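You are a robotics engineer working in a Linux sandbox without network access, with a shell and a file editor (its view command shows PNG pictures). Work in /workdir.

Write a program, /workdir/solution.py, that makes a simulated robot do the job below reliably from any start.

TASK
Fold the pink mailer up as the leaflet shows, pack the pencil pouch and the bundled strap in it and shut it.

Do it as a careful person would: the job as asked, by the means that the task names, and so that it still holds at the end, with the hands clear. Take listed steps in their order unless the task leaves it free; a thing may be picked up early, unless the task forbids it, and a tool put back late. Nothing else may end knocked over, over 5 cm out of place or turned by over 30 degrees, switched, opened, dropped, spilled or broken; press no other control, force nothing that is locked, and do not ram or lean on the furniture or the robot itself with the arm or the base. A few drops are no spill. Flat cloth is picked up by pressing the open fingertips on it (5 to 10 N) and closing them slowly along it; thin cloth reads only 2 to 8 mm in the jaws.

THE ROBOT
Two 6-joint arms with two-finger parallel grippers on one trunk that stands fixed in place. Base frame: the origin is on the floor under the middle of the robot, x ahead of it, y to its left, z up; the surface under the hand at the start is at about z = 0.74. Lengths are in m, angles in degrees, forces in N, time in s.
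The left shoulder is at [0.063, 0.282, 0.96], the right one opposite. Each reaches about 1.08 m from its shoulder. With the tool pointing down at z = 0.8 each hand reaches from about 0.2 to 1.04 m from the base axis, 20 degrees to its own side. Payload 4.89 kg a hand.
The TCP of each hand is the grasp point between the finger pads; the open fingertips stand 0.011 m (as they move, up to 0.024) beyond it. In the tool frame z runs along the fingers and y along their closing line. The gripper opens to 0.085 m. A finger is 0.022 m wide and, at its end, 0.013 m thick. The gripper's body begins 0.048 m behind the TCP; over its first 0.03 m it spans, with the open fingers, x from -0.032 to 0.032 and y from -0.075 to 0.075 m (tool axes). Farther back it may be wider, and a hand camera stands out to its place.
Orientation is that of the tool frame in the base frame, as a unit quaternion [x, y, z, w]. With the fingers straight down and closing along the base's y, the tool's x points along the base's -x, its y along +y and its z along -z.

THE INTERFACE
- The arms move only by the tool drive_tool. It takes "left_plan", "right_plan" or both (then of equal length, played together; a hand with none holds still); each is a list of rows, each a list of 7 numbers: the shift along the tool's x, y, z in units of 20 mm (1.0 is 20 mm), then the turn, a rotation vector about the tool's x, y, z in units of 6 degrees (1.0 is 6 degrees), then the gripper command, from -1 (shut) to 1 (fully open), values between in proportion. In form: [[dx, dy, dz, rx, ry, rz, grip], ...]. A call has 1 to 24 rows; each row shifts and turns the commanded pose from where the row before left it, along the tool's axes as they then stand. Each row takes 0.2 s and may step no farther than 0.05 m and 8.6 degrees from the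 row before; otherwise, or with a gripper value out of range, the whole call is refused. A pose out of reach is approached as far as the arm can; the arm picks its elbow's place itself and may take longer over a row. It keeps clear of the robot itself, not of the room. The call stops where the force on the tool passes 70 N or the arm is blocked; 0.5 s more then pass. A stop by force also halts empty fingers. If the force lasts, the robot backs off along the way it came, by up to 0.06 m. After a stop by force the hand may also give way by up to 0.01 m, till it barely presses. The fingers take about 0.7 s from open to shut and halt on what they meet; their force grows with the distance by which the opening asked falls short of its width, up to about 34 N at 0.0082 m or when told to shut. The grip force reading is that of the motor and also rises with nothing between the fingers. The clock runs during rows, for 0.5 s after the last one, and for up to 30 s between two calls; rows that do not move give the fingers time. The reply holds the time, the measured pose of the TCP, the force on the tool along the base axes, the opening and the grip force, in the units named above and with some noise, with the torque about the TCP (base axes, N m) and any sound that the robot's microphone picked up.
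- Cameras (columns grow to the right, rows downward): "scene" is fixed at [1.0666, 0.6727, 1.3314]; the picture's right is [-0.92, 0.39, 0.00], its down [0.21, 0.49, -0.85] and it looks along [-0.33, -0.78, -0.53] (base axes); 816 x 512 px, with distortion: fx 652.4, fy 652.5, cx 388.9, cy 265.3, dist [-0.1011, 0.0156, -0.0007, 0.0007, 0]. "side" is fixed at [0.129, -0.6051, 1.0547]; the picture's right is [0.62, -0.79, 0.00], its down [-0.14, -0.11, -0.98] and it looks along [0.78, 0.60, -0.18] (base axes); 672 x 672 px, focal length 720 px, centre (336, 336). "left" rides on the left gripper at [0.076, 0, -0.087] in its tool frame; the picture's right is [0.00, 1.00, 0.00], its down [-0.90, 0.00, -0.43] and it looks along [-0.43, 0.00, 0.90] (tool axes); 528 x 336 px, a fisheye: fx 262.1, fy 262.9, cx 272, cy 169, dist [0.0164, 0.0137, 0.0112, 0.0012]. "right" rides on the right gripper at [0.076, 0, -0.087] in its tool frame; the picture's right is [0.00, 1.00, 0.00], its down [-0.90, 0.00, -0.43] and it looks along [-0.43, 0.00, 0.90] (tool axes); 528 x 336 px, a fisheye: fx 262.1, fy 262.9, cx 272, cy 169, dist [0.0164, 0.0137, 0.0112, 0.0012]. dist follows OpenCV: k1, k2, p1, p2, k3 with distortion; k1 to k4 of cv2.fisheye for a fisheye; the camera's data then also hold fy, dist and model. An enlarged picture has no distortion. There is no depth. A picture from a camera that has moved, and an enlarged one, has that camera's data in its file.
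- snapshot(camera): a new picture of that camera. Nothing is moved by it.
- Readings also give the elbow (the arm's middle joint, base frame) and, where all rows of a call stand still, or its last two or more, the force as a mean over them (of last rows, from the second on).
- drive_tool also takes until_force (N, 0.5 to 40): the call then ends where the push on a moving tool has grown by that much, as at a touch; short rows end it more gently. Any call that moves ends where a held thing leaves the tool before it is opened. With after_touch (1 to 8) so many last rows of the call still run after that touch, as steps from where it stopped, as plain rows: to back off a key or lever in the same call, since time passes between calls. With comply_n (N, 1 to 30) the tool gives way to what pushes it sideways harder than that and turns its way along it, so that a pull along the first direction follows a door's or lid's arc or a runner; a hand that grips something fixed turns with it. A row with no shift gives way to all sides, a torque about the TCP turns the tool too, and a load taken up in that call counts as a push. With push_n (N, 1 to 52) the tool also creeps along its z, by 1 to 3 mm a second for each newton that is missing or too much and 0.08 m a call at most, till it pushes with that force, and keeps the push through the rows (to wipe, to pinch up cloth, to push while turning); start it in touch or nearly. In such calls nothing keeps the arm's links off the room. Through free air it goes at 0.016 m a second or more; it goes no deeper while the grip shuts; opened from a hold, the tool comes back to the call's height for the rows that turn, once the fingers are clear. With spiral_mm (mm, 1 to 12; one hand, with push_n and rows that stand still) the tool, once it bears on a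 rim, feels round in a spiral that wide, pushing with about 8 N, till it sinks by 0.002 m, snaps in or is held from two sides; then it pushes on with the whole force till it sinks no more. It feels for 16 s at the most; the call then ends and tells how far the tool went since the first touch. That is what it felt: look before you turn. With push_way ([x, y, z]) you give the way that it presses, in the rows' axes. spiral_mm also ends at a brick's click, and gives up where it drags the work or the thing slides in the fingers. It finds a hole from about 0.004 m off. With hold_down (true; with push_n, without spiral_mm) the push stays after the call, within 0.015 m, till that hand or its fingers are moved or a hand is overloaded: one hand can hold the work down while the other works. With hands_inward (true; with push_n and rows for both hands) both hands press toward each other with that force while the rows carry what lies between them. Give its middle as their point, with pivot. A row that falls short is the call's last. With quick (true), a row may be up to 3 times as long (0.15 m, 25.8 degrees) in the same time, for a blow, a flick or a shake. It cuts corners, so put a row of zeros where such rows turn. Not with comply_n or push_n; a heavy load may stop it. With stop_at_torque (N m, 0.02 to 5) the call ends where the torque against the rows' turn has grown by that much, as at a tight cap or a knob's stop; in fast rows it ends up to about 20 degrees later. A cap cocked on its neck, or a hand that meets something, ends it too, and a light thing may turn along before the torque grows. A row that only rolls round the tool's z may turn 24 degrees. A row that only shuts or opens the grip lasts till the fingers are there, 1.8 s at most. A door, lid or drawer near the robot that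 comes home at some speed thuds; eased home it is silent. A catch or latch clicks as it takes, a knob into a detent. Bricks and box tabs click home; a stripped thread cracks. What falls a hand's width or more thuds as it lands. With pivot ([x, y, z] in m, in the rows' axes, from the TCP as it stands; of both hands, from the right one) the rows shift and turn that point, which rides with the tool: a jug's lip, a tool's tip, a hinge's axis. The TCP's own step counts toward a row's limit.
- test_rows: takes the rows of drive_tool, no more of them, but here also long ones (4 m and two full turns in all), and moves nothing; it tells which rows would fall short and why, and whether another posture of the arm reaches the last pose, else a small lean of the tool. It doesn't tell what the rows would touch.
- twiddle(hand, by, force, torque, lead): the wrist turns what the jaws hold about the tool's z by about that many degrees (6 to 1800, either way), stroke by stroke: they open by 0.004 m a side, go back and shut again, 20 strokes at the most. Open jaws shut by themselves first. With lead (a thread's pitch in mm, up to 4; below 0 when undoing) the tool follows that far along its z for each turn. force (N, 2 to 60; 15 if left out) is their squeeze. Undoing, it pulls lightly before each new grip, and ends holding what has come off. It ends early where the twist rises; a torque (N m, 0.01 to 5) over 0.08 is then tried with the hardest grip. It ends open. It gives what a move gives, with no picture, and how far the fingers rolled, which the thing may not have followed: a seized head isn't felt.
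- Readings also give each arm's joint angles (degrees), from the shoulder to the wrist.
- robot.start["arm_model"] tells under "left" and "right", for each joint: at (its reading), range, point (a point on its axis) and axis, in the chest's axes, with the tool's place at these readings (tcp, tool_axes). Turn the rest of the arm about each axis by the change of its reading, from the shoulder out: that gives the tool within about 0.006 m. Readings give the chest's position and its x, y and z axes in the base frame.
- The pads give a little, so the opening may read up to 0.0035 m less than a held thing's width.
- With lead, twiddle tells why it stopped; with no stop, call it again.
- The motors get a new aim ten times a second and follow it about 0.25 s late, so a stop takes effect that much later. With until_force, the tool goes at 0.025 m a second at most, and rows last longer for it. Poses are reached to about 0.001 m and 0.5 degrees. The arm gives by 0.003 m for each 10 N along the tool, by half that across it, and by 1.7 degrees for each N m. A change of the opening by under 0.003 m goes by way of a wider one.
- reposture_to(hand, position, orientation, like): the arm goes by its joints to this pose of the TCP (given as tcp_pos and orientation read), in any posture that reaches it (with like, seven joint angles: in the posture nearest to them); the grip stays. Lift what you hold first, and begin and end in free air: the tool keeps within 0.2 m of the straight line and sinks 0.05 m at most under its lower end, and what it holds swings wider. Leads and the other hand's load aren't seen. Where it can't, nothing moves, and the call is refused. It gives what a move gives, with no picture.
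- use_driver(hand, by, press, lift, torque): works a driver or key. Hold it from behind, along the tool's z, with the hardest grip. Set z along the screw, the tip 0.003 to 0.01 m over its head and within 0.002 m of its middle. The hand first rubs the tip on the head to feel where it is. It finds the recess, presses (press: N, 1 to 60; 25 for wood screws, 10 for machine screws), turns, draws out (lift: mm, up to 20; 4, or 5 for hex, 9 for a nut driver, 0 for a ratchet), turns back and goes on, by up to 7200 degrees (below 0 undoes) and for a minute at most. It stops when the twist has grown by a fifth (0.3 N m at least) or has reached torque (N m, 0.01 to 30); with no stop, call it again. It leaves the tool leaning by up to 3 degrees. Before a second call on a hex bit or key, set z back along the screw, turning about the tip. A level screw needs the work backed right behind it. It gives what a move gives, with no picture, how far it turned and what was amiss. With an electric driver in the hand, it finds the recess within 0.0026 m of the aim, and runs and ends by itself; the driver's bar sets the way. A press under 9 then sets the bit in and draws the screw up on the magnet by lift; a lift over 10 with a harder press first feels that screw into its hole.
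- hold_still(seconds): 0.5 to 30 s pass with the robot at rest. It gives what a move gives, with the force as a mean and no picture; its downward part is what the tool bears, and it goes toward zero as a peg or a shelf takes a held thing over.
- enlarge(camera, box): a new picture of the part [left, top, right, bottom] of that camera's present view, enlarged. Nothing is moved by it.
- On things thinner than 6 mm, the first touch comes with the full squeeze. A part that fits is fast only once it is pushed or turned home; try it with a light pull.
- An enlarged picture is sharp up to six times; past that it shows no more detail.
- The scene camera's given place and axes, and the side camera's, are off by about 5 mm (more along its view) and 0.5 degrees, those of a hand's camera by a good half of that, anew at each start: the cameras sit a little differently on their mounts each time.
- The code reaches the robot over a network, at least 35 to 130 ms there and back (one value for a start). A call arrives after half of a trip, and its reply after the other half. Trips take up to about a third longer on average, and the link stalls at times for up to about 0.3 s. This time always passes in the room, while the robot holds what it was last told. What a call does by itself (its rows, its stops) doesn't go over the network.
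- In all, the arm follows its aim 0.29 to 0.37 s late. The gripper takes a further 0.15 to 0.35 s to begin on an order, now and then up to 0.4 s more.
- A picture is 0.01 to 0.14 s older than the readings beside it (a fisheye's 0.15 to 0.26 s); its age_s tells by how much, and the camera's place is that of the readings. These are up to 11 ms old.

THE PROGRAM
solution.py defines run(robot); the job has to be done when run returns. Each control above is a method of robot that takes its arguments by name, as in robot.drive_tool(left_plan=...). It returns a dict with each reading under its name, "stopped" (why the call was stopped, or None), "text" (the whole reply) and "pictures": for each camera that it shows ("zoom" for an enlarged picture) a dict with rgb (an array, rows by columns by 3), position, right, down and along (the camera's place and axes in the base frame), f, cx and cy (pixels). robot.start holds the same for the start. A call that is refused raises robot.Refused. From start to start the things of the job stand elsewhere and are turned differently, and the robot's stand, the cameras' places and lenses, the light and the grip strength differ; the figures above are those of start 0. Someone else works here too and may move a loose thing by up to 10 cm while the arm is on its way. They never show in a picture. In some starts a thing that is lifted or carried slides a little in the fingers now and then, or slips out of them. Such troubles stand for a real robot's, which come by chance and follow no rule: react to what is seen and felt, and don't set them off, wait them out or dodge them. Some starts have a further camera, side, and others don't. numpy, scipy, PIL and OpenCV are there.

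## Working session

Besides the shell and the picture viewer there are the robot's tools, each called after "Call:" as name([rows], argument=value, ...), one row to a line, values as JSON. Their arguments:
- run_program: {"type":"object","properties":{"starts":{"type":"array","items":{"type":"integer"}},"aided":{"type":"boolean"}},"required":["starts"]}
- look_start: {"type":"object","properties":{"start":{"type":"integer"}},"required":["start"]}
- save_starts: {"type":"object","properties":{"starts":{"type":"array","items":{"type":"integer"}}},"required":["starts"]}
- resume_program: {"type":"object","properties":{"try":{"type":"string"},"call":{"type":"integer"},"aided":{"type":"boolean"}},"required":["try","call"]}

Start 0 reads:
time: 0.0
left_tcp_pos: [0.6862, 0.2995, 1.0045]
left_orientation: [0.0, 1.0, 0.0, 0.0]
left_wrist_force: [-1.2, 0.3, -0.3]
left_torque: [0.01, 0.0, 0.0]
left_opening: 0.0851
left_grasp_force: 0.0
left_joint angles: [-1.3, 20.3, 0.0, 86.3, 106.6, 90.0, -1.3]
left_elbow: [0.2062, 0.4151, 1.3595]
right_tcp_pos: [0.5946, -0.3425, 1.0047]
right_orientation: [0.0, 1.0, 0.0, 0.0]
right_wrist_force: [0.5, 0.2, 0.0]
right_torque: [0.01, -0.02, -0.03]
right_opening: 0.0849
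right_grasp_force: 0.1
right_joint angles: [-6.1, 7.5, 0.0, 102.6, 110.1, 90.0, -6.1]
right_elbow: [0.1133, -0.4192, 1.3798]
chest position: [0.0001, -0.0002, 0.9601]
chest axes: [[1.0, -0.0002, 0.0], [0.0002, 1.0, 0.0], [0.0, 0.0, 1.0]]
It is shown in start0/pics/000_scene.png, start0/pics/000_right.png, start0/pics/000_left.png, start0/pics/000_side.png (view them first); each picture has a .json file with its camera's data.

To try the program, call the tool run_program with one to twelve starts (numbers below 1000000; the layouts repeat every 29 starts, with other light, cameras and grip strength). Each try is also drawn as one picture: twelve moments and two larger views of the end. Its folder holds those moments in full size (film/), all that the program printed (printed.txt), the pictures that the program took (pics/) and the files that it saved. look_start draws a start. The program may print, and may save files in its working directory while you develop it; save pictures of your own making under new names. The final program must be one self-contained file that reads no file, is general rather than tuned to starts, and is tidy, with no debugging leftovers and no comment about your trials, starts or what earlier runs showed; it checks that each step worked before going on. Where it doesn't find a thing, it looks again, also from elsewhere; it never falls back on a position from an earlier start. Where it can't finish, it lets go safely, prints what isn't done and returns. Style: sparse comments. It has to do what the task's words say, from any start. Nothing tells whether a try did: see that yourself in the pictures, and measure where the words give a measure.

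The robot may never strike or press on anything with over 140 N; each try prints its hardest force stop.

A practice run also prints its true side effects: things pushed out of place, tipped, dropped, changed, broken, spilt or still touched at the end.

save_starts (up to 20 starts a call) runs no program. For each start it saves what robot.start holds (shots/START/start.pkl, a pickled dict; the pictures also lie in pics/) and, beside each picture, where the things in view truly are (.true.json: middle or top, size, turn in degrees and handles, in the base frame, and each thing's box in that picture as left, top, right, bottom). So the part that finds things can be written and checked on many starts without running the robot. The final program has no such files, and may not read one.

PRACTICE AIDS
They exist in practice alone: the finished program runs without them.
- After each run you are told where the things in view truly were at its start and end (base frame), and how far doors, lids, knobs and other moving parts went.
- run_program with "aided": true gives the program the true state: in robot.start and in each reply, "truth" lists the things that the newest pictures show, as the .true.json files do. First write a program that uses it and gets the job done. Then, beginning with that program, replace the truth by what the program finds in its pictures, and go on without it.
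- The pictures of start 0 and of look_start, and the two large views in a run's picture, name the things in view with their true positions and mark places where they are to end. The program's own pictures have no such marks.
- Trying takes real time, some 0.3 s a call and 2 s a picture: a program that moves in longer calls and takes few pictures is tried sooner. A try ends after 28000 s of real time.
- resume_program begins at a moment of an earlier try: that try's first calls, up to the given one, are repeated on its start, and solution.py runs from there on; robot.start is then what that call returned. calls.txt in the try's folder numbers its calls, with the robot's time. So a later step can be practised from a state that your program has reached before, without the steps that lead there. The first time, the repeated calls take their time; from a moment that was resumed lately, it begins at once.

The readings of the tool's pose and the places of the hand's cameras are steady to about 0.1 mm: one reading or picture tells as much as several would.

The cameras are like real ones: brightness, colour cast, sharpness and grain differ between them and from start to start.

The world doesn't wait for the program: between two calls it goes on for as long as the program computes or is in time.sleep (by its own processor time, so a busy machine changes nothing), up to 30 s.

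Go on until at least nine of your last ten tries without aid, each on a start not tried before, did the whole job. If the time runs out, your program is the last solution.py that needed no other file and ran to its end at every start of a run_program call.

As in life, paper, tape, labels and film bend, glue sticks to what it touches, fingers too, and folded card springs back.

```bash
cd /workdir; ls -laR . | head -50; cat start0/pics/*.json; nproc; free -g; python3 -c "import numpy, scipy, cv2; print(numpy.__version__, scipy.__version__, cv2.__version__)"; pip list 2>/dev/null
```

```text
.:
total 16
drwxr-xr-x  4 agent agent 4096 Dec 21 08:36 .
drwxr-xr-x 22 root  root  4096 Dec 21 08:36 ..
drwxr-xr-x  2 agent agent 4096 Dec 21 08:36 pics
drwxr-xr-x  3 agent agent 4096 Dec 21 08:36 start0

./pics:
total 8
drwxr-xr-x 2 agent agent 4096 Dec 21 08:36 .
drwxr-xr-x 4 agent agent 4096 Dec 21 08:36 ..

./start0:
total 12
drwxr-xr-x 3 agent agent 4096 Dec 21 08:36 .
drwxr-xr-x 4 agent agent 4096 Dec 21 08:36 ..
drwxr-xr-x 2 agent agent 4096 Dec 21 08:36 pics

./start0/pics:
total 1648
drwxr-xr-x 2 agent agent   4096 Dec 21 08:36 .
drwxr-xr-x 3 agent agent   4096 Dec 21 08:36 ..
-rw-r--r-- 1 agent agent    270 Jan  1  1970 000_left.json
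-rw-r--r-- 1 agent agent 232850 Jan  1  1970 000_left.png
-rw-r--r-- 1 agent agent    270 Jan  1  1970 000_right.json
-rw-r--r-- 1 agent agent 235866 Jan  1  1970 000_right.png
-rw-r--r-- 1 agent agent    275 Jan  1  1970 000_scene.json
-rw-r--r-- 1 agent agent 583036 Jan  1  1970 000_scene.png
-rw-r--r-- 1 agent agent    197 Jan  1  1970 000_side.json
-rw-r--r-- 1 agent agent 605247 Jan  1  1970 000_side.png
{"position": [0.6105, 0.3005, 1.0915], "right": [0.0008, 1.0, 0.0013], "down": [0.9028, -0.0013, 0.4301], "along": [0.4301, 0.0009, -0.9028], "f": 262.1, "cx": 272.0, "cy": 169.0, "fy": 262.9, "dist": [0.0164, 0.0137, 0.0112, 0.0012], "model": "fisheye", "age_s": 0.205}{"position": [0.518, -0.3428, 1.0911], "right": [0.0009, 1.0, 0.0017], "down": [0.9029, -0.0015, 0.4299], "along": [0.4299, 0.0011, -0.9029], "f": 262.1, "cx": 272.0, "cy": 169.0, "fy": 262.9, "dist": [0.0164, 0.0137, 0.0112, 0.0012], "model": "fisheye", "age_s": 0.231}{"position": [1.0666, 0.6727, 1.3314], "right": [-0.9229, 0.385, 0.0], "down": [0.2052, 0.4918, -0.8462], "along": [-0.3258, -0.781, -0.5329], "f": 652.4, "cx": 388.9, "cy": 265.3, "fy": 652.5, "dist": [-0.1011, 0.0156, -0.0007, 0.0007, 0], "model": "radial", "age_s": 0.088}{"position": [0.129, -0.6051, 1.0547], "right": [0.6151, -0.7885, 0.0], "down": [-0.1421, -0.1109, -0.9836], "along": [0.7756, 0.605, -0.1803], "f": 719.5, "cx": 336.0, "cy": 336.0, "age_s": 0.093}2
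               total        used        free      shared  buff/cache   available
Mem:               3           0           3           0           0           3
Swap:              0           0           0
2.3.5 1.16.1 4.12.0
```

View /workdir/start0/pics/000_scene.png

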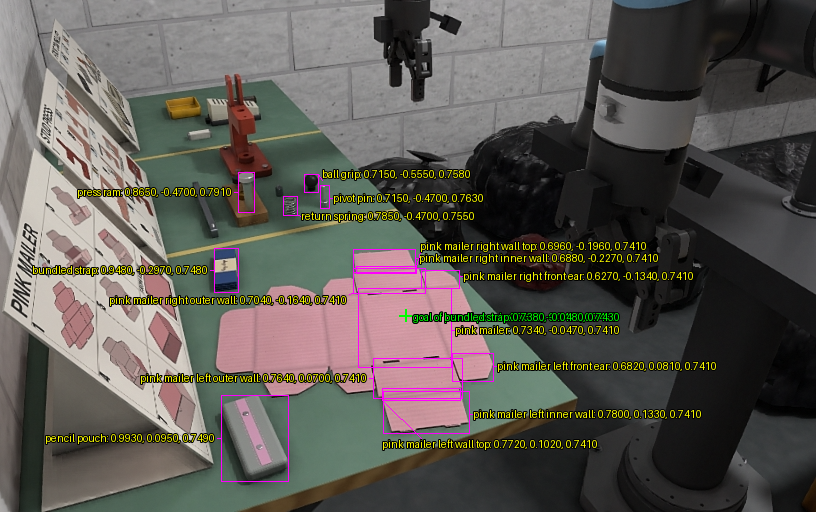

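View /workdir/start0/pics/000_right.png

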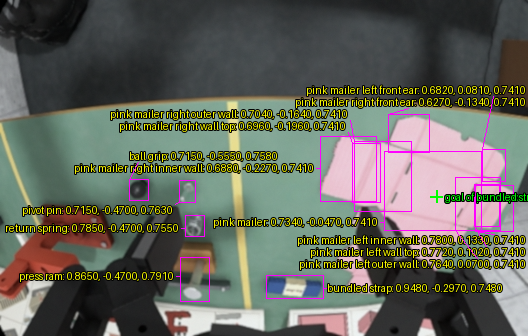

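View /workdir/start0/pics/000_left.png

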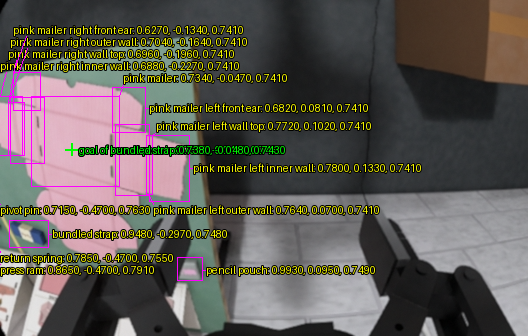

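View /workdir/start0/pics/000_side.png

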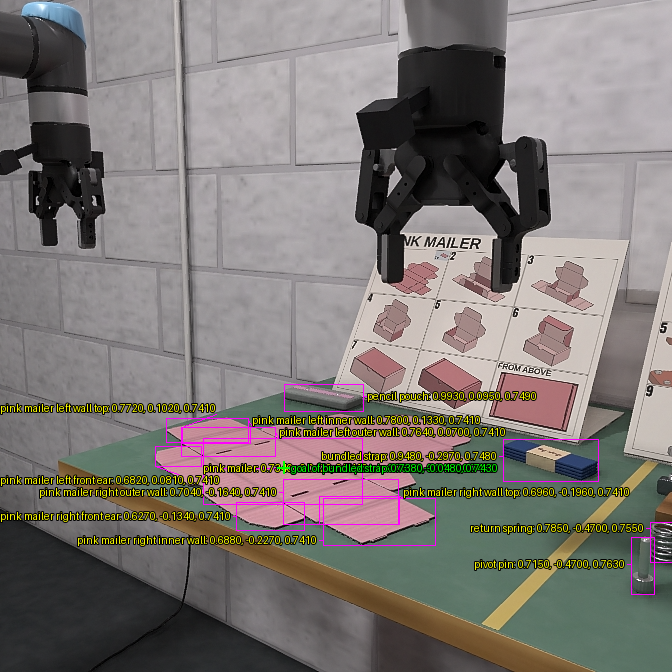

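Call:
save_starts(starts=[0,1,2,3,4,5,6,7,8,9,10,11,12,13,14,15,16,17,18,19])

```text
shots/0: start.pkl, pics/000_scene.true.json, pics/000_right.true.json, pics/000_left.true.json, pics/000_side.true.json
shots/1: start.pkl, pics/000_scene.true.json, pics/000_right.true.json, pics/000_left.true.json, pics/000_side.true.json
shots/2: start.pkl, pics/000_scene.true.json, pics/000_right.true.json, pics/000_left.true.json, pics/000_side.true.json
shots/3: start.pkl, pics/000_scene.true.json, pics/000_right.true.json, pics/000_left.true.json, pics/000_side.true.json
shots/4: start.pkl, pics/000_scene.true.json, pics/000_right.true.json, pics/000_left.true.json, pics/000_side.true.json
shots/5: start.pkl, pics/000_scene.true.json, pics/000_right.true.json, pics/000_left.true.json, pics/000_side.true.json
shots/6: start.pkl, pics/000_scene.true.json, pics/000_right.true.json, pics/000_left.true.json, pics/000_side.true.json
shots/7: start.pkl, pics/000_scene.true.json, pics/000_right.true.json, pics/000_left.true.json, pics/000_side.true.json
shots/8: start.pkl, pics/000_scene.true.json, pics/000_right.true.json, pics/000_left.true.json, pics/000_side.true.json
shots/9: start.pkl, pics/000_scene.true.json, pics/000_right.true.json, pics/000_left.true.json, pics/000_side.true.json
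shots/10: start.pkl, pics/000_scene.true.json, pics/000_right.true.json, pics/000_left.true.json, pics/000_side.true.json
shots/11: start.pkl, pics/000_scene.true.json, pics/000_right.true.json, pics/000_left.true.json, pics/000_side.true.json
shots/12: start.pkl, pics/000_scene.true.json, pics/000_right.true.json, pics/000_left.true.json, pics/000_side.true.json
shots/13: start.pkl, pics/000_scene.true.json, pics/000_right.true.json, pics/000_left.true.json, pics/000_side.true.json
shots/14: start.pkl, pics/000_scene.true.json, pics/000_right.true.json, pics/000_left.true.json, pics/000_side.true.json
shots/15: start.pkl, pics/000_scene.true.json, pics/000_right.true.json, pics/000_left.true.json, pics/000_side.true.json
shots/16: start.pkl, pics/000_scene.true.json, pics/000_right.true.json, pics/000_left.true.json, pics/000_side.true.json
shots/17: start.pkl, pics/000_scene.true.json, pics/000_right.true.json, pics/000_left.true.json, pics/000_side.true.json
shots/18: start.pkl, pics/000_scene.true.json, pics/000_right.true.json, pics/000_left.true.json, pics/000_side.true.json
shots/19: start.pkl, pics/000_scene.true.json, pics/000_right.true.json, pics/000_left.true.json, pics/000_side.true.json
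```

```bash
cd /workdir; cat > solution.py <<'E'
from PIL import Image
def run(robot):
    print(robot.start.keys())
    print(robot.start['text'])
    print(robot.start['arm_model'])
    print([m for m in dir(robot)])
    r=robot.enlarge(camera='side', box=[330,225,640,445])
    print(r['text'])
    for b in ([370,240,470,310],[440,240,540,310],[520,245,620,315],[350,290,450,360],[420,295,520,365],[500,300,600,370],[335,335,435,405],[400,345,500,415],[480,355,600,440]):
        r=robot.enlarge(camera='side', box=b)
    r=robot.enlarge(camera='scene', box=[200,230,510,450])
    print({k:(v if k!='rgb' else v.shape) for k,v in r['pictures']['zoom'].items()})
E
```

```text
(no output)
```

Call:
run_program(starts=[0], aided=true)

```text
start 0: the program ran to its end; ended at 1 s after 11 calls; force stops 0; side effects: none; picture: runs/002_start0/film.png
truly, at the start (base frame, m): pink mailer middle [0.734, -0.047, 0.741], turned -104.0 degrees; pencil pouch middle [0.993, 0.095, 0.749], turned 93.0 degrees; pink mailer inside top [0.738, -0.048, 0.743], turned -104.0 degrees; bundled strap middle [0.948, -0.297, 0.748], turned -100.0 degrees; pink mailer right inner wall middle [0.688, -0.227, 0.741], turned to 0.0 degrees (shut 90.0, open 0.0); pivot pin middle [0.715, -0.47, 0.763], turned -90.0 degrees; pink mailer right wall top middle [0.696, -0.196, 0.741], turned to 0.0 degrees (shut 90.0, open 0.0); pink mailer left inner wall middle [0.78, 0.133, 0.741], turned to 0.0 degrees (shut 90.0, open 0.0); pink mailer right outer wall middle [0.704, -0.164, 0.741], turned to -0.0 degrees (shut 90.0, open 0.0); pink mailer right front ear middle [0.627, -0.134, 0.741], turned to -0.0 degrees (shut 90.0, open 0.0); return spring middle [0.785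, -0.47, 0.755], turned -90.0 degrees; pink mailer left wall top middle [0.772, 0.102, 0.741], turned to 0.0 degrees (shut 90.0, open 0.0); pink mailer left front ear middle [0.682, 0.081, 0.741], turned to -0.0 degrees (shut 90.0, open 0.0); ball grip middle [0.715, -0.555, 0.758], turned -90.0 degrees; pink mailer left outer wall middle [0.764, 0.07, 0.741], turned to -0.0 degrees (shut 90.0, open 0.0); press ram middle [0.865, -0.47, 0.791], turned -90.0 degrees
truly, at the end (base frame, m): pink mailer middle [0.734, -0.047, 0.741], turned -104.0 degrees; pencil pouch middle [0.993, 0.095, 0.749], turned 93.0 degrees; pink mailer inside top [0.738, -0.048, 0.743], turned -104.0 degrees; bundled strap middle [0.948, -0.297, 0.748], turned -100.0 degrees; pink mailer right inner wall middle [0.688, -0.227, 0.741], turned to 0.0 degrees (shut 90.0, open 0.0); pivot pin middle [0.715, -0.47, 0.763], turned -90.0 degrees; pink mailer right wall top middle [0.696, -0.196, 0.741], turned to 0.0 degrees (shut 90.0, open 0.0); pink mailer left inner wall middle [0.78, 0.133, 0.741], turned to 0.0 degrees (shut 90.0, open 0.0); pink mailer right outer wall middle [0.704, -0.164, 0.741], turned to -0.0 degrees (shut 90.0, open 0.0); pink mailer right front ear middle [0.627, -0.134, 0.741], turned to -0.0 degrees (shut 90.0, open 0.0); return spring middle [0.785, -0.47, 0.755], turned -90.0 degrees; pink mailer left wall top middle [0.772, 0.102, 0.741], turned to 0.0 degrees (shut 90.0, open 0.0); pink mailer left front ear middle [0.682, 0.081, 0.741], turned to -0.0 degrees (shut 90.0, open 0.0); ball grip middle [0.715, -0.555, 0.758], turned -90.0 degrees; pink mailer left outer wall middle [0.764, 0.07, 0.741], turned to -0.0 degrees (shut 90.0, open 0.0); press ram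 middle [0.865, -0.47, 0.791], turned -90.0 degrees
truly, parts that move: pink mailer right inner wall turns from 90 (shut) to 0 (open) degrees: 0 at the start, 0 to 0 on the way, 0 at the end; pink mailer right wall top turns from 90 (shut) to 0 (open) degrees: 0 at the start, 0 to 0 on the way, 0 at the end; pink mailer left inner wall turns from 90 (shut) to 0 (open) degrees: 0 at the start, 0 to 0 on the way, 0 at the end; pink mailer right outer wall turns from 90 (shut) to 0 (open) degrees: -0 at the start, -0 to -0 on the way, -0 at the end; pink mailer right front ear turns from 90 (shut) to 0 (open) degrees: -0 at the start, -0 to -0 on the way, -0 at the end; pink mailer left wall top turns from 90 (shut) to 0 (open) degrees: 0 at the start, 0 to 0 on the way, 0 at the end; pink mailer left front ear turns from 90 (shut) to 0 (open) degrees: -0 at the start, -0 to -0 on the way, -0 at the end; pink mailer left outer wall turns from 90 (shut) to 0 (open) degrees: -0 at the start, -0 to -0 on the way, -0 at the end
]
right_wrist_force: [0.5, 0.2, 0.0]
right_torque: [0.01, -0.02, -0.03]
right_opening: 0.0849
right_grasp_force: 0.1
right_joint angles: [-6.1, 7.5, 0.0, 102.6, 110.1, 90.0, -6.1]
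right_elbow: [0.1133, -0.4192, 1.3798]
chest position: [0.0001, -0.0002, 0.9601]
chest axes: [[1.0, -0.0002, 0.0], [0.0002, 1.0, 0.0], [0.0, 0.0, 1.0]]
{'left': {'at': [-1.27, 20.33, 0.0, 86.27, 106.6, 89.98, -1.28], 'range': [[-170.0, 170.0], [-95.0, 112.0], [0.0, 0.0], [2.0, 164.0], [-66.0, 273.0], [-170.0, 170.0], [-175.0, 175.0]], 'point': [[0.06, 0.42, 0.0], [0.0631, 0.282, 0.0], [0.0631, 0.282, 0.0], [0.2078, 0.4163, 0.3985], [0.5834, 0.4246, 0.2865], [0.5862, 0.2976, 0.2865], [0.6861, 0.2998, 0.1865]], 'axis': [[0.0, 0.0, -1.0], [-0.0221, 0.9998, 0.0], [0.0, 0.0, 0.0], [-0.0221, 0.9998, 0.0], [0.0221, -0.9998, 0.0], [0.9998, 0.0221, 0.0], [0.0, 0.0003, 1.0]], 'slides': [False, False, False, False, False, False, False], 'tcp': [0.6862, 0.2997, 0.0445], 'tool_axes': [[-1.0, 0.0002, 0.0], [0.0002, 1.0, -0.0003], [0.0, -0.0003, -1.0]]}, 'right': {'at': [-6.09, 7.45, 0.0, 102.63, 110.08, 90.01, -6.08], 'range': [[-170.0, 170.0], [-95.0, 112.0], [0.0, 0.0], [2.0, 164.0], [-66.0, 273.0], [-170.0, 170.0], [-175.0, 175.0]], 'point': [[0.06, -0.42, 0.0], [0.0747, -0.2828, 0.0], [0.0747, -0.2828, 0.0], [0.1156, -0.4189, 0.4214], [0.4817, -0.458, 0.2868], [0.4951, -0.3317, 0.2868], [0.5946, -0.3423, 0.1868]], 'axis': [[0.0, 0.0, 1.0], [0.1062, 0.9943, 0.0], [0.0, 0.0, 0.0], [0.1062, 0.9943, 0.0], [-0.1062, -0.9943, 0.0], [-0.9943, 0.1062, 0.0], [0.0, -0.0001, -1.0]], 'slides': [False, False, False, False, False, False, False], 'tcp': [0.5946, -0.3423, 0.0448], 'tool_axes': [[-1.0, 0.0002, 0.0], [0.0002, 1.0, -0.0001], [0.0, -0.0001, -1.0]]}}
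['Refused', '__class__', '__delattr__', '__dict__', '__dir__', '__doc__', '__eq__', '__firstlineno__', '__format__', '__ge__', '__getattr__', '__getattribute__', '__getstate__', '__gt__', '__hash__', '__init__', '__init_subclass__', '__le__', '__lt__', '__module__', '__ne__', '__new__', '__reduce__', '__reduce_ex__', '__repr__', '__setattr__', '__sizeof__', '__static_attributes__', '__str__', '__subclasshook__', '__weakref__', '_answer', '_n', 'start']
2.17 times; it has an f, cx and cy of its own
{'position': array([1.0666, 0.6727, 1.3314]), 'right': array([-0.9229,  0.385 ,  0.    ]), 'down': array([ 0.2052,  0.4918, -0.8462]), 'along': array([-0.3258, -0.781 , -0.5329]), 'f': 1487.5, 'cx': 487.5, 'cy': 81.1, 'age_s': 0.1, 'rgb': (510, 816, 3)}
```

```bash
cd /workdir; ls -R runs | head -60; cat shots/0/pics/000_scene.true.json; echo; cat runs/002_start0/printed.txt | head -30; cat runs/002_start0/calls.txt
```

```text
runs:
002_start0

runs/002_start0:
calls.txt
film
film.png
pics
printed.txt
solution.py

runs/002_start0/film:
00_0s.png
01_0s.png
02_0s.png
03_0s.png
04_0s.png
05_0s.png
06_1s.png
07_1s.png
08_1s.png
09_1s.png
10_1s.png
11_1s.png

runs/002_start0/pics:
000_left.json
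000_left.png
000_right.json
000_right.png
000_scene.json
000_scene.png
000_side.json
000_side.png
001_zoom.json
001_zoom.png
002_zoom.json
002_zoom.png
003_zoom.json
003_zoom.png
004_zoom.json
004_zoom.png
005_zoom.json
005_zoom.png
006_zoom.json
006_zoom.png
007_zoom.json
007_zoom.png
008_zoom.json
008_zoom.png
009_zoom.json
009_zoom.png
010_zoom.json
010_zoom.png
011_zoom.json
011_zoom.png
{"time_s": 0.0, "things": [{"name": "pink mailer", "centre": [0.734, -0.047, 0.741], "size": [0.181, 0.108, 0.003], "yaw": -104.0, "tilt": 0, "foot_top_z": [0.74, 0.743], "box": [358, 288, 451, 367]}, {"name": "pencil pouch", "centre": [0.993, 0.095, 0.749], "size": [0.125, 0.05, 0.018], "yaw": 93.0, "tilt": 0, "foot_top_z": [0.74, 0.758], "box": [221, 395, 288, 481]}, {"name": "pink mailer inside", "top": [0.738, -0.048, 0.743], "size": [0.137, 0.081], "yaw": -104.0}, {"name": "bundled strap", "centre": [0.948, -0.297, 0.748], "size": [0.11, 0.036, 0.016], "yaw": -100.0, "tilt": 0, "foot_top_z": [0.74, 0.756], "box": [214, 248, 238, 292]}, {"name": "pink mailer right inner wall", "centre": [0.688, -0.227, 0.741], "handles": [[0.683, -0.247, 0.741]], "moves": "turns", "axis": [-0.97, 0.25, 0.0], "pivot": [0.695, -0.199, 0.741], "now": 0.0, "shut_open": [90.0, 0.0], "box": [353, 249, 415, 272]}, {"name": "pivot pin", "centre": [0.715, -0.47, 0.763], "size": [0.016, 0.016, 0.046], "yaw": -90.0, "tilt": 0, "foot_top_z": [0.74, 0.786], "box": [320, 185, 329, 208]}, {"name": "pink mailer right wall top", "centre": [0.696, -0.196, 0.741], "moves": "turns", "axis": [-0.97, 0.25, 0.0], "pivot": [0.697, -0.192, 0.741], "now": 0.0, "shut_open": [90.0, 0.0], "box": [356, 266, 416, 273]}, {"name": "pink mailer left inner wall", "centre": [0.78, 0.133, 0.741], "handles": [[0.786, 0.153, 0.741]],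 "moves": "turns", "axis": [0.97, -0.25, 0.0], "pivot": [0.773, 0.105, 0.741], "now": 0.0, "shut_open": [90.0, 0.0], "box": [383, 391, 469, 433]}, {"name": "pink mailer right outer wall", "centre": [0.704, -0.164, 0.741], "moves": "turns", "axis": [-0.97, 0.25, 0.0], "pivot": [0.712, -0.135, 0.741], "now": -0.0, "shut_open": [90.0, 0.0], "box": [353, 268, 425, 293]}, {"name": "pink mailer right front ear", "centre": [0.627, -0.134, 0.741], "handles": [[0.626, -0.153, 0.741]], "moves": "turns", "axis": [-0.97, 0.25, 0.0], "pivot": [0.631, -0.111, 0.741], "now": -0.0, "shut_open": [90.0, 0.0], "box": [421, 270, 459, 288]}, {"name": "return spring", "centre": [0.785, -0.47, 0.755], "size": [0.025, 0.024, 0.03], "yaw": -90.0, "tilt": 0, "foot_top_z": [0.74, 0.77], "box": [283, 196, 297, 215]}, {"name": "pink mailer left wall top", "centre": [0.772, 0.102, 0.741], "moves": "turns", "axis": [0.97, -0.25, 0.0], "pivot": [0.771, 0.098, 0.741], "now": 0.0, "shut_open": [90.0, 0.0], "box": [382, 388, 460, 400]}, {"name": "pink mailer left front ear", "centre": [0.682, 0.081, 0.741], "handles": [[0.69, 0.098, 0.741]], "moves": "turns", "axis": [0.97, -0.25, 0.0], "pivot": [0.674, 0.059, 0.741], "now": -0.0, "shut_open": [90.0, 0.0], "box": [452, 353, 493, 381]}, {"name": "ball grip", "centre": [0.715, -0.555, 0.758], "size": [0.03, 0.03, 0.036], "yaw": -90.0, "tilt": 0, "foot_top_z": [0.74, 0.776], "box": [304, 174, 318, 192]}, {"name": "pink mailer left outer wall", "centre": [0.764, 0.07, 0.741], "moves": "turns", "axis": [0.97, -0.25, 0.0], "pivot": [0.757, 0.041, 0.741], "now": -0.0, "shut_open": [90.0, 0.0], "box": [373, 358, 462, 398]}, {"name": "press ram", "centre": [0.865, -0.47, 0.791], "size": [0.03, 0.03, 0.09], "yaw": -90.0, "tilt": 0, "foot_top_z": [0.746, 0.836], "box":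 [238, 172, 254, 212]}]}
dict_keys(['stopped', 'text', 'time', 'left_tcp_pos', 'left_orientation', 'left_wrist_force', 'left_torque', 'left_opening', 'left_grasp_force', 'left_joint angles', 'left_elbow', 'right_tcp_pos', 'right_orientation', 'right_wrist_force', 'right_torque', 'right_opening', 'right_grasp_force', 'right_joint angles', 'right_elbow', 'chest position', 'chest axes', 'truth', 'pictures', 'arm_model'])
time: 0.0
left_tcp_pos: [0.6862, 0.2995, 1.0045]
left_orientation: [0.0, 1.0, 0.0, 0.0]
left_wrist_force: [-1.2, 0.3, -0.3]
left_torque: [0.01, 0.0, 0.0]
left_opening: 0.0851
left_grasp_force: 0.0
left_joint angles: [-1.3, 20.3, 0.0, 86.3, 106.6, 90.0, -1.3]
left_elbow: [0.2062, 0.4151, 1.3595]
right_tcp_pos: [0.5946, -0.3425, 1.0047]
right_orientation: [0.0, 1.0, 0.0, 0.0]
right_wrist_force: [0.5, 0.2, 0.0]
right_torque: [0.01, -0.02, -0.03]
right_opening: 0.0849
right_grasp_force: 0.1
right_joint angles: [-6.1, 7.5, 0.0, 102.6, 110.1, 90.0, -6.1]
right_elbow: [0.1133, -0.4192, 1.3798]
chest position: [0.0001, -0.0002, 0.9601]
chest axes: [[1.0, -0.0002, 0.0], [0.0002, 1.0, 0.0], [0.0, 0.0, 1.0]]
{'left': {'at': [-1.27, 20.33, 0.0, 86.27, 106.6, 89.98, -1.28], 'range': [[-170.0, 170.0], [-95.0, 112.0], [0.0, 0.0], [2.0, 164.0], [-66.0, 273.0], [-170.0, 170.0], [-175.0, 175.0]], 'point': [[0.06, 0.42, 0.0], [0.0631, 0.282, 0.0], [0.0631, 0.282, 0.0], [0.2078, 0.4163, 0.3985], [0.5834, 0.4246, 0.2865], [0.5862, 0.2976, 0.2865], [0.6861, 0.2998, 0.1865]], 'axis': [[0.0, 0.0, -1.0], [-0.0221, 0.9998, 0.0], [0.0, 0.0, 0.0], [-0.0221, 0.9998, 0.0], [0.0221, -0.9998, 0.0], [0.9998, 0.0221, 0.0], [0.0, 0.0003, 1.0]], 'slides': [False, False, False, False, False, False, False], 'tcp': [0.6862, 0.2997, 0.0445], 'tool_axes': [[-1.0, 0.0002, 0.0], [0.0002, 1.0, -0.0003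], [0.0, -0.0003, -1.0]]}, 'right': {'at': [-6.09, 7.45, 0.0, 102.63, 110.08, 90.01, -6.08], 'range': [[-170.0, 170.0], [-95.0, 112.0], [0.0, 0.0], [2.0, 164.0], [-66.0, 273.0], [-170.0, 170.0], [-175.0, 175.0]], 'point': [[0.06, -0.42, 0.0], [0.0747, -0.2828, 0.0], [0.0747, -0.2828, 0.0], [0.1156, -0.4189, 0.4214], [0.4817, -0.458, 0.2868], [0.4951, -0.3317, 0.2868], [0.5946, -0.3423, 0.1868]], 'axis': [[0.0, 0.0, 1.0], [0.1062, 0.9943, 0.0], [0.0, 0.0, 0.0], [0.1062, 0.9943, 0.0], [-0.1062, -0.9943, 0.0], [-0.9943, 0.1062, 0.0], [0.0, -0.0001, -1.0]], 'slides': [False, False, False, False, False, False, False], 'tcp': [0.5946, -0.3423, 0.0448], 'tool_axes': [[-1.0, 0.0002, 0.0], [0.0002, 1.0, -0.0001], [0.0, -0.0001, -1.0]]}}
['Refused', '__class__', '__delattr__', '__dict__', '__dir__', '__doc__', '__eq__', '__firstlineno__', '__format__', '__ge__', '__getattr__', '__getattribute__', '__getstate__', '__gt__', '__hash__', '__init__', '__init_subclass__', '__le__', '__lt__', '__module__', '__ne__', '__new__', '__reduce__', '__reduce_ex__', '__repr__', '__setattr__', '__sizeof__', '__static_attributes__', '__str__', '__subclasshook__', '__weakref__', '_answer', '_n', 'start']
2.17 times; it has an f, cx and cy of its own
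{'position': array([1.0666, 0.6727, 1.3314]), 'right': array([-0.9229,  0.385 ,  0.    ]), 'down': array([ 0.2052,  0.4918, -0.8462]), 'along': array([-0.3258, -0.781 , -0.5329]), 'f': 1487.5, 'cx': 487.5, 'cy': 81.1, 'age_s': 0.1, 'rgb': (510, 816, 3)}
1 0.1 s enlarge
2 0.2 s enlarge
3 0.3 s enlarge
4 0.4 s enlarge
5 0.4 s enlarge
6 0.5 s enlarge
7 0.6 s enlarge
8 0.7 s enlarge
9 0.8 s enlarge
10 0.9 s enlarge
11 0.9 s enlarge
```

View /workdir/runs/002_start0/pics/001_zoom.png

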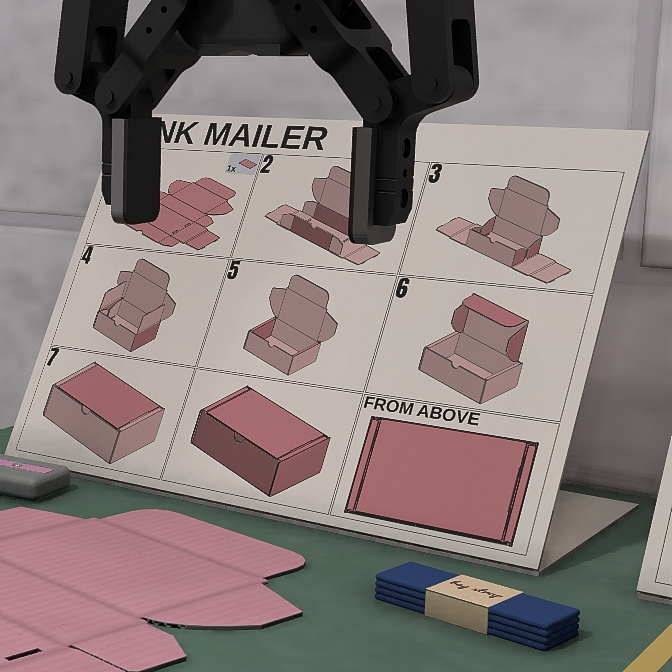

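View /workdir/runs/002_start0/pics/011_zoom.png

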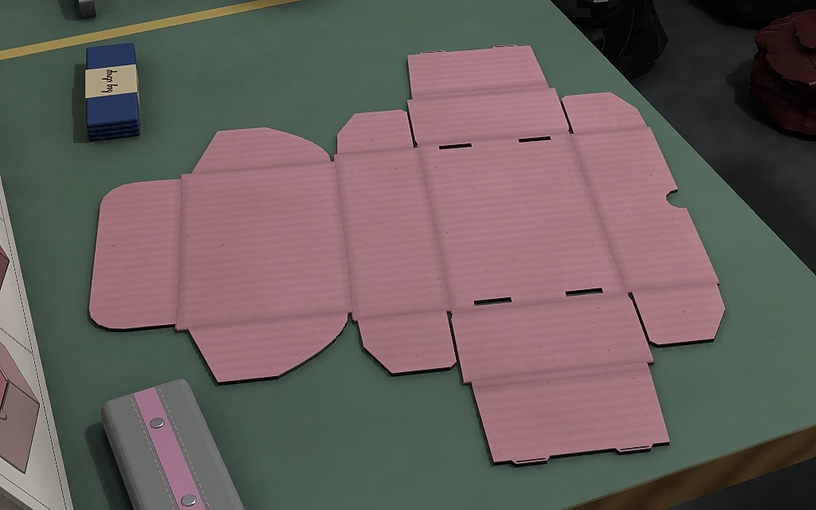

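```bash
cd /workdir; mkdir -p tmp; python3 -c "
from PIL import Image
ims=[Image.open(f'runs/002_start0/pics/{i:03d}_zoom.png') for i in range(2,11)]
print([i.size for i in ims])
w,h=600,420
M=Image.new('RGB',(3*w,3*h))
for k,i in enumerate(ims): M.paste(i.resize((w,h)),(k%3*w,k//3*h))
M.save('tmp/leaf.png')"
```

```text
[(672, 672), (672, 672), (672, 672), (672, 672), (672, 672), (672, 672), (672, 672), (672, 672), (672, 672)]
```

View /workdir/tmp/leaf.png

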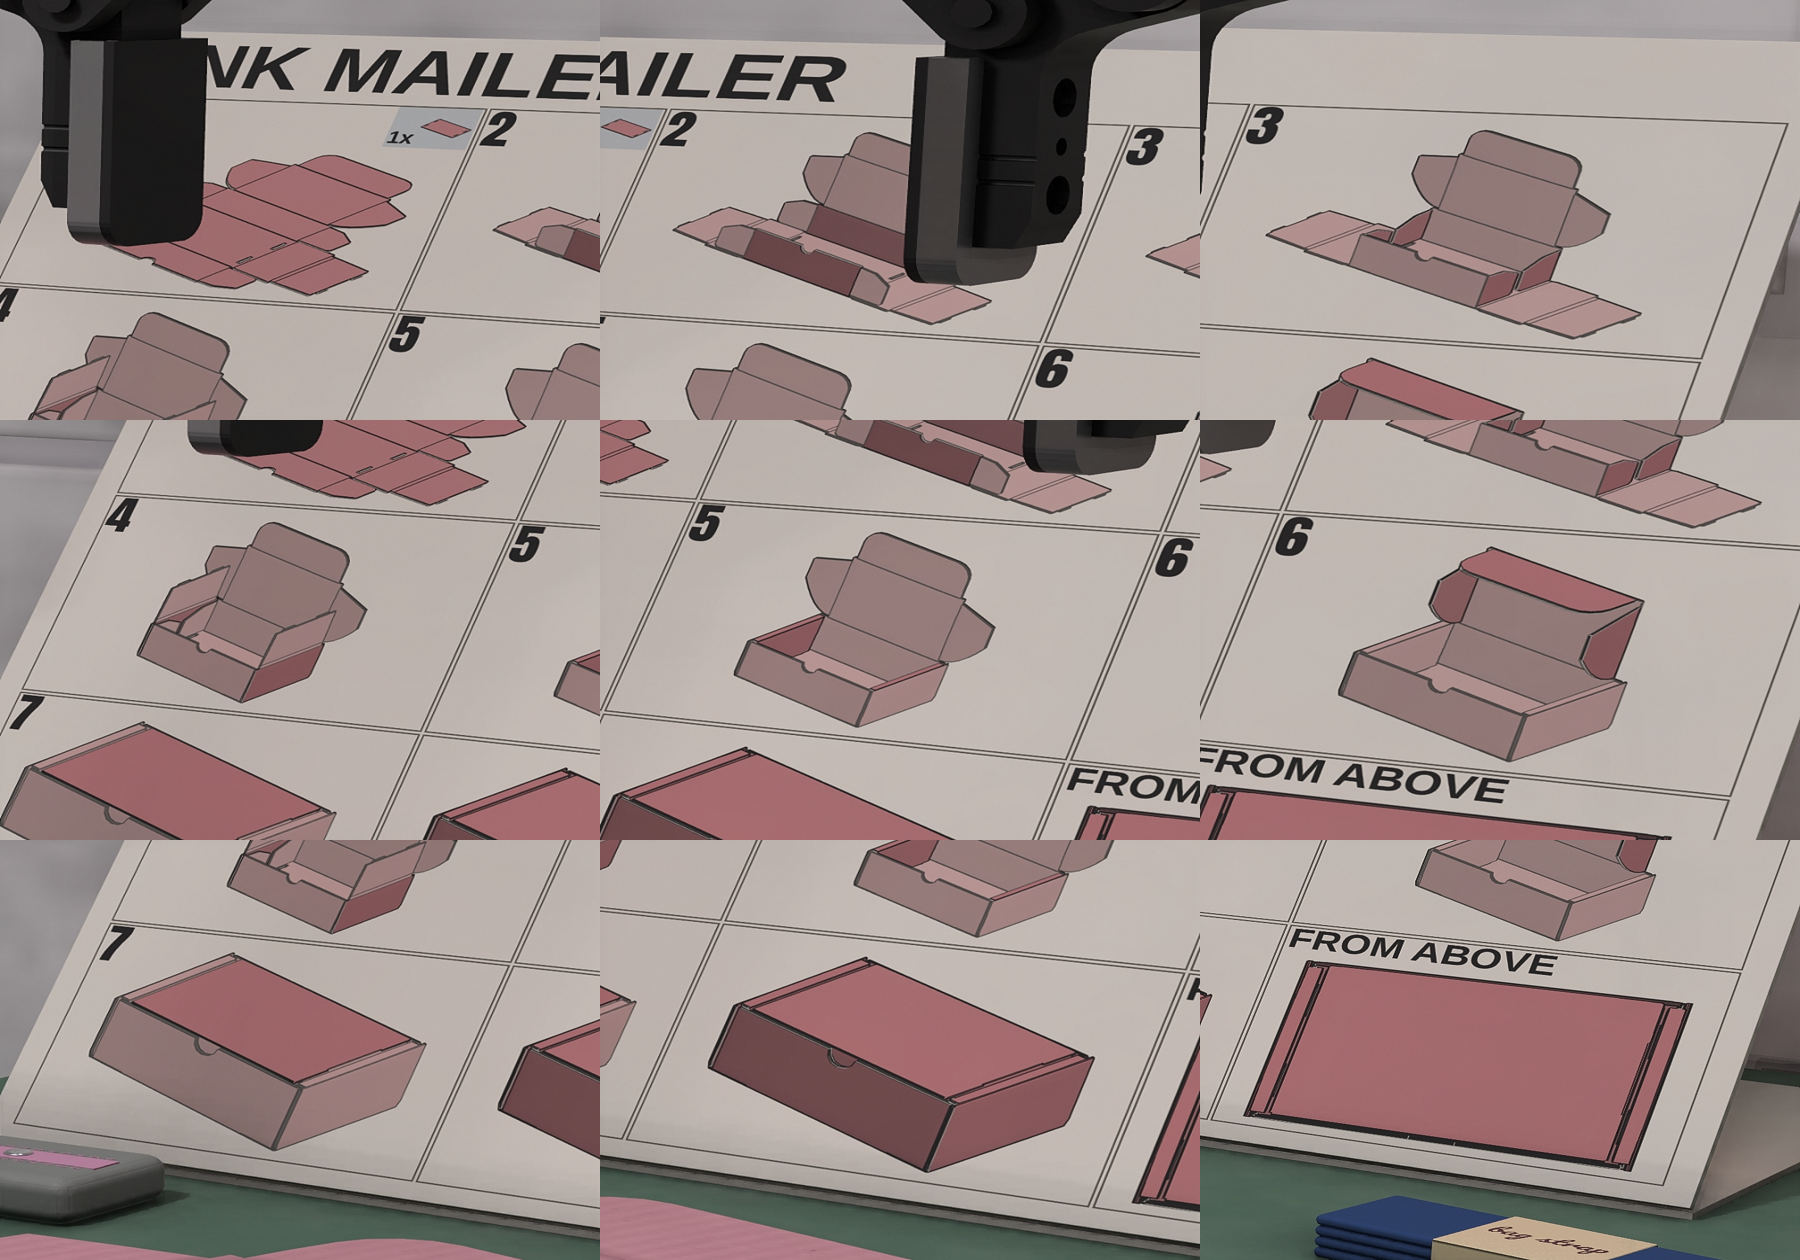

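```bash
cd /workdir; python3 -c "
import json,pickle
from PIL import Image
for s in range(20):
    st=pickle.load(open(f'shots/{s}/start.pkl','rb'))
    T={}
    for c in ('scene','left','right','side'):
        try:
            for t in json.load(open(f'shots/{s}/pics/000_{c}.true.json'))['things']: T[t['name']]=t
        except FileNotFoundError: pass
    f=lambda n:(T[n].get('centre'),T[n].get('size'),T[n].get('yaw')) if n in T else None
    print(s,list(st['pictures']),f('pink mailer'),f('pencil pouch'),f('bundled strap'))
    print('    ',st['left_tcp_pos'],st['right_tcp_pos'],st['chest position'],st['pictures']['scene']['position'], [n for n in T if 'pink' not in n and n not in ('pencil pouch','bundled strap')])
for k in range(2):
    M=Image.new('RGB',(3*612,4*384))
    for i in range(10):
        M.paste(Image.open(f'shots/{k*10+i}/pics/000_scene.png').resize((612,384)),(i%3*612,i//3*384))
    M.save(f'tmp/sc{k}.png')
"
```

```text
0 ['scene', 'right', 'left', 'side'] ([0.734, -0.047, 0.741], [0.181, 0.108, 0.003], -104.0) ([0.993, 0.095, 0.749], [0.125, 0.05, 0.018], 93.0) ([0.948, -0.297, 0.748], [0.11, 0.036, 0.016], -100.0)
     [0.6862, 0.2995, 1.0045] [0.5946, -0.3425, 1.0047] [0.0001, -0.0002, 0.9601] [1.0666 0.6727 1.3314] ['pivot pin', 'return spring', 'ball grip', 'press ram']
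1 ['scene', 'right', 'left', 'side'] ([0.562, -0.038, 0.741], [0.181, 0.108, 0.003], -44.0) ([0.57, 0.246, 0.749], [0.125, 0.05, 0.018], 22.0) ([0.868, -0.076, 0.748], [0.11, 0.036, 0.016], -49.0)
     [0.6251, 0.2884, 1.0149] [0.5363, -0.1639, 1.0586] [0.0001, 0.0001, 0.9599] [-0.0816  0.0858  1.8377] ['leaflet']
2 ['scene', 'right', 'left', 'side'] ([0.642, -0.134, 0.741], [0.181, 0.108, 0.003], -98.0) ([0.853, 0.101, 0.749], [0.125, 0.05, 0.018], 6.0) ([0.89, -0.322, 0.748], [0.11, 0.036, 0.016], 102.0)
     [0.6802, 0.1991, 1.024] [0.4902, -0.2712, 1.0564] [0.0, -0.0001, 0.96] [ 0.2242 -1.0345  1.4836] ['pivot pin']
3 ['scene', 'right', 'left', 'side'] ([0.749, 0.101, 0.741], [0.181, 0.108, 0.003], -94.0) ([0.968, 0.3, 0.749], [0.125, 0.05, 0.018], -123.0) ([0.779, -0.179, 0.748], [0.11, 0.036, 0.016], -32.0)
     [0.5315, 0.3206, 0.9955] [0.5769, -0.1713, 1.0164] [0.0001, 0.0001, 0.96] [0.6616 0.5352 1.5689] ['pivot pin', 'ball grip', 'return spring']
4 ['scene', 'right', 'left', 'side'] ([0.708, 0.157, 0.741], [0.181, 0.108, 0.003], -88.0) ([0.968, 0.32, 0.749], [0.125, 0.05, 0.018], -81.0) ([0.988, -0.068, 0.748], [0.11, 0.036, 0.016], 99.0)
     [0.6692, 0.4283, 1.044] [0.5376, -0.1586, 1.071] [0.0, -0.0002, 0.96] [ 0.5147 -0.8485  1.5702] ['pivot pin', 'ball grip']
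5 ['scene', 'right', 'left', 'side'] ([0.75, -0.11, 0.741], [0.181, 0.108, 0.003], -87.0) ([0.907, 0.161, 0.749], [0.125, 0.05, 0.018], 5.0) ([0.868, -0.297, 0.748], [0.11, 0.036, 0.016], 141.0)
     [0.413, 0.5752, 1.107] [0.5695, -0.3464, 1.0226] [-0.0, -0.0, 0.9599] [0.4039 0.8387 1.5853] ['pivot pin', 'ball grip', 'return spring', 'press ram', 'upper die', 'lower die']
6 ['scene', 'right', 'left', 'side'] ([0.696, 0.039, 0.741], [0.181, 0.108, 0.003], -106.0) ([0.922, 0.199, 0.749], [0.125, 0.05, 0.018], -146.0) ([0.818, -0.221, 0.748], [0.11, 0.036, 0.016], -139.0)
     [0.6177, 0.2459, 0.9952] [0.539, -0.1537, 0.9978] [0.0001, 0.0001, 0.9601] [ 0.6183 -0.7005  1.3263] ['pivot pin']
7 ['scene', 'right', 'left', 'side'] ([0.736, 0.052, 0.741], [0.181, 0.108, 0.003], -123.0) ([0.969, 0.155, 0.749], [0.125, 0.05, 0.018], 41.0) ([0.888, -0.235, 0.748], [0.11, 0.036, 0.016], 152.0)
     [0.6515, 0.2998, 0.983] [0.5233, -0.1999, 1.0702] [-0.0001, 0.0001, 0.96] [0.6344 0.7018 1.3457] []
8 ['scene', 'right', 'left', 'side'] ([0.716, -0.015, 0.741], [0.181, 0.108, 0.003], -83.0) ([0.991, 0.156, 0.749], [0.125, 0.05, 0.018], 84.0) ([0.885, -0.3, 0.748], [0.11, 0.036, 0.016], 175.0)
     [0.5329, 0.1738, 0.9999] [0.6284, -0.323, 1.0182] [-0.0, 0.0001, 0.96] [0.4816 0.5158 1.4396] ['pivot pin', 'return spring', 'ball grip', 'press ram']
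9 ['scene', 'right', 'left', 'side'] ([0.725, 0.025, 0.741], [0.181, 0.108, 0.003], -90.0) ([0.868, 0.305, 0.749], [0.125, 0.05, 0.018], -35.0) ([0.895, -0.174, 0.748], [0.11, 0.036, 0.016], -8.0)
     [0.6196, 0.2845, 0.9891] [0.6262, -0.216, 1.0656] [0.0001, 0.0001, 0.9598] [1.0649 0.57   1.4891] ['pivot pin', 'ball grip', 'return spring']
10 ['scene', 'right', 'left', 'side'] ([0.638, -0.105, 0.741], [0.181, 0.108, 0.003], -21.0) ([0.589, 0.25, 0.749], [0.125, 0.05, 0.018], 11.0) ([0.905, -0.102, 0.748], [0.11, 0.036, 0.016], 78.0)
     [0.6559, 0.2207, 1.0478] [0.6408, -0.235, 1.0117] [-0.0001, -0.0001, 0.9599] [ 0.8203 -0.7047  1.388 ] ['leaflet', 'pivot pin']
11 ['scene', 'right', 'left', 'side'] ([0.742, 0.163, 0.741], [0.181, 0.108, 0.003], -114.0) ([0.961, 0.32, 0.749], [0.125, 0.05, 0.018], 58.0) ([0.883, -0.152, 0.748], [0.11, 0.036, 0.016], 6.0)
     [0.6744, 0.3593, 1.0416] [0.5994, -0.0994, 1.0259] [0.0001, 0.0002, 0.96] [0.3548 1.206  1.9406] ['pivot pin', 'return spring']
12 ['scene', 'right', 'left', 'side'] ([0.718, 0.108, 0.741], [0.181, 0.108, 0.003], -111.0) ([0.997, 0.234, 0.749], [0.125, 0.05, 0.018], -94.0) ([0.916, -0.169, 0.748], [0.11, 0.036, 0.016], -32.0)
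     [0.6069, 0.2981, 1.0073] [0.5864, -0.2345, 0.9948] [-0.0001, 0.0, 0.9598] [0.6695 0.7453 1.3367] ['pivot pin', 'ball grip', 'return spring', 'press ram']
13 ['scene', 'right', 'left', 'side'] ([0.7, -0.094, 0.741], [0.181, 0.108, 0.003], -110.0) ([0.934, 0.052, 0.749], [0.125, 0.05, 0.018], -22.0) ([0.832, -0.37, 0.748], [0.11, 0.036, 0.016], 101.0)
     [0.6718, 0.1369, 0.99] [0.5666, -0.3192, 1.0037] [0.0, 0.0001, 0.9599] [ 0.6174 -0.7993  1.4211] ['pivot pin']
14 ['scene', 'right', 'left', 'side'] ([0.594, -0.061, 0.741], [0.181, 0.108, 0.003], -59.0) ([0.602, 0.24, 0.749], [0.125, 0.05, 0.018], 114.0) ([0.925, -0.064, 0.748], [0.11, 0.036, 0.016], 174.0)
     [0.607, 0.231, 1.0032] [0.6072, -0.2224, 0.9786] [-0.0, 0.0, 0.9599] [-0.1444 -0.0058  1.8483] ['leaflet']
15 ['scene', 'right', 'left', 'side'] ([0.742, 0.117, 0.741], [0.181, 0.108, 0.003], -106.0) ([0.942, 0.23, 0.749], [0.125, 0.05, 0.018], 6.0) ([0.922, -0.205, 0.748], [0.11, 0.036, 0.016], 170.0)
     [0.5175, 0.2156, 1.0535] [0.6432, -0.1528, 1.0532] [-0.0001, 0.0002, 0.96] [0.5224 0.5018 1.5774] ['pivot pin', 'return spring', 'press ram', 'ball grip']
16 ['scene', 'right', 'left', 'side'] ([0.673, -0.091, 0.741], [0.181, 0.108, 0.003], -14.0) ([0.6, 0.253, 0.749], [0.125, 0.05, 0.018], -33.0) ([0.945, -0.077, 0.748], [0.11, 0.036, 0.016], -134.0)
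     [0.6508, 0.2618, 1.0776] [0.6824, -0.3858, 1.0184] [0.0001, -0.0001, 0.96] [-0.0478  0.2762  1.8492] ['pivot pin', 'ball grip', 'leaflet', 'return spring', 'press ram', 'upper die']
17 ['scene', 'right', 'left', 'side'] ([0.708, -0.047, 0.741], [0.181, 0.108, 0.003], -108.0) ([0.933, 0.109, 0.749], [0.125, 0.05, 0.018], 164.0) ([0.946, -0.298, 0.748], [0.11, 0.036, 0.016], -48.0)
     [0.5266, 0.1922, 1.0753] [0.6799, -0.3874, 1.0785] [0.0001, -0.0001, 0.96] [0.5269 0.6028 1.336 ] ['pivot pin', 'press ram', 'return spring', 'ball grip', 'upper die', 'lower die', 'die block', 'depth stop']
18 ['scene', 'right', 'left', 'side'] ([0.735, 0.08, 0.741], [0.181, 0.108, 0.003], -109.0) ([0.958, 0.253, 0.749], [0.125, 0.05, 0.018], -120.0) ([0.785, -0.168, 0.748], [0.11, 0.036, 0.016], 23.0)
     [0.5575, 0.2613, 1.0684] [0.6343, -0.1449, 1.0684] [-0.0001, 0.0001, 0.96] [0.4006 0.8317 1.6667] ['pivot pin', 'return spring', 'press ram']
19 ['scene', 'right', 'left', 'side'] ([0.693, -0.033, 0.741], [0.181, 0.108, 0.003], -78.0) ([0.911, 0.207, 0.749], [0.125, 0.05, 0.018], 95.0) ([0.86, -0.244, 0.748], [0.11, 0.036, 0.016], -111.0)
     [0.5127, 0.2264, 1.0578] [0.5099, -0.2329, 1.0809] [0.0, -0.0, 0.9601] [0.6134 0.5142 1.5242] ['pivot pin', 'ball grip']
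```

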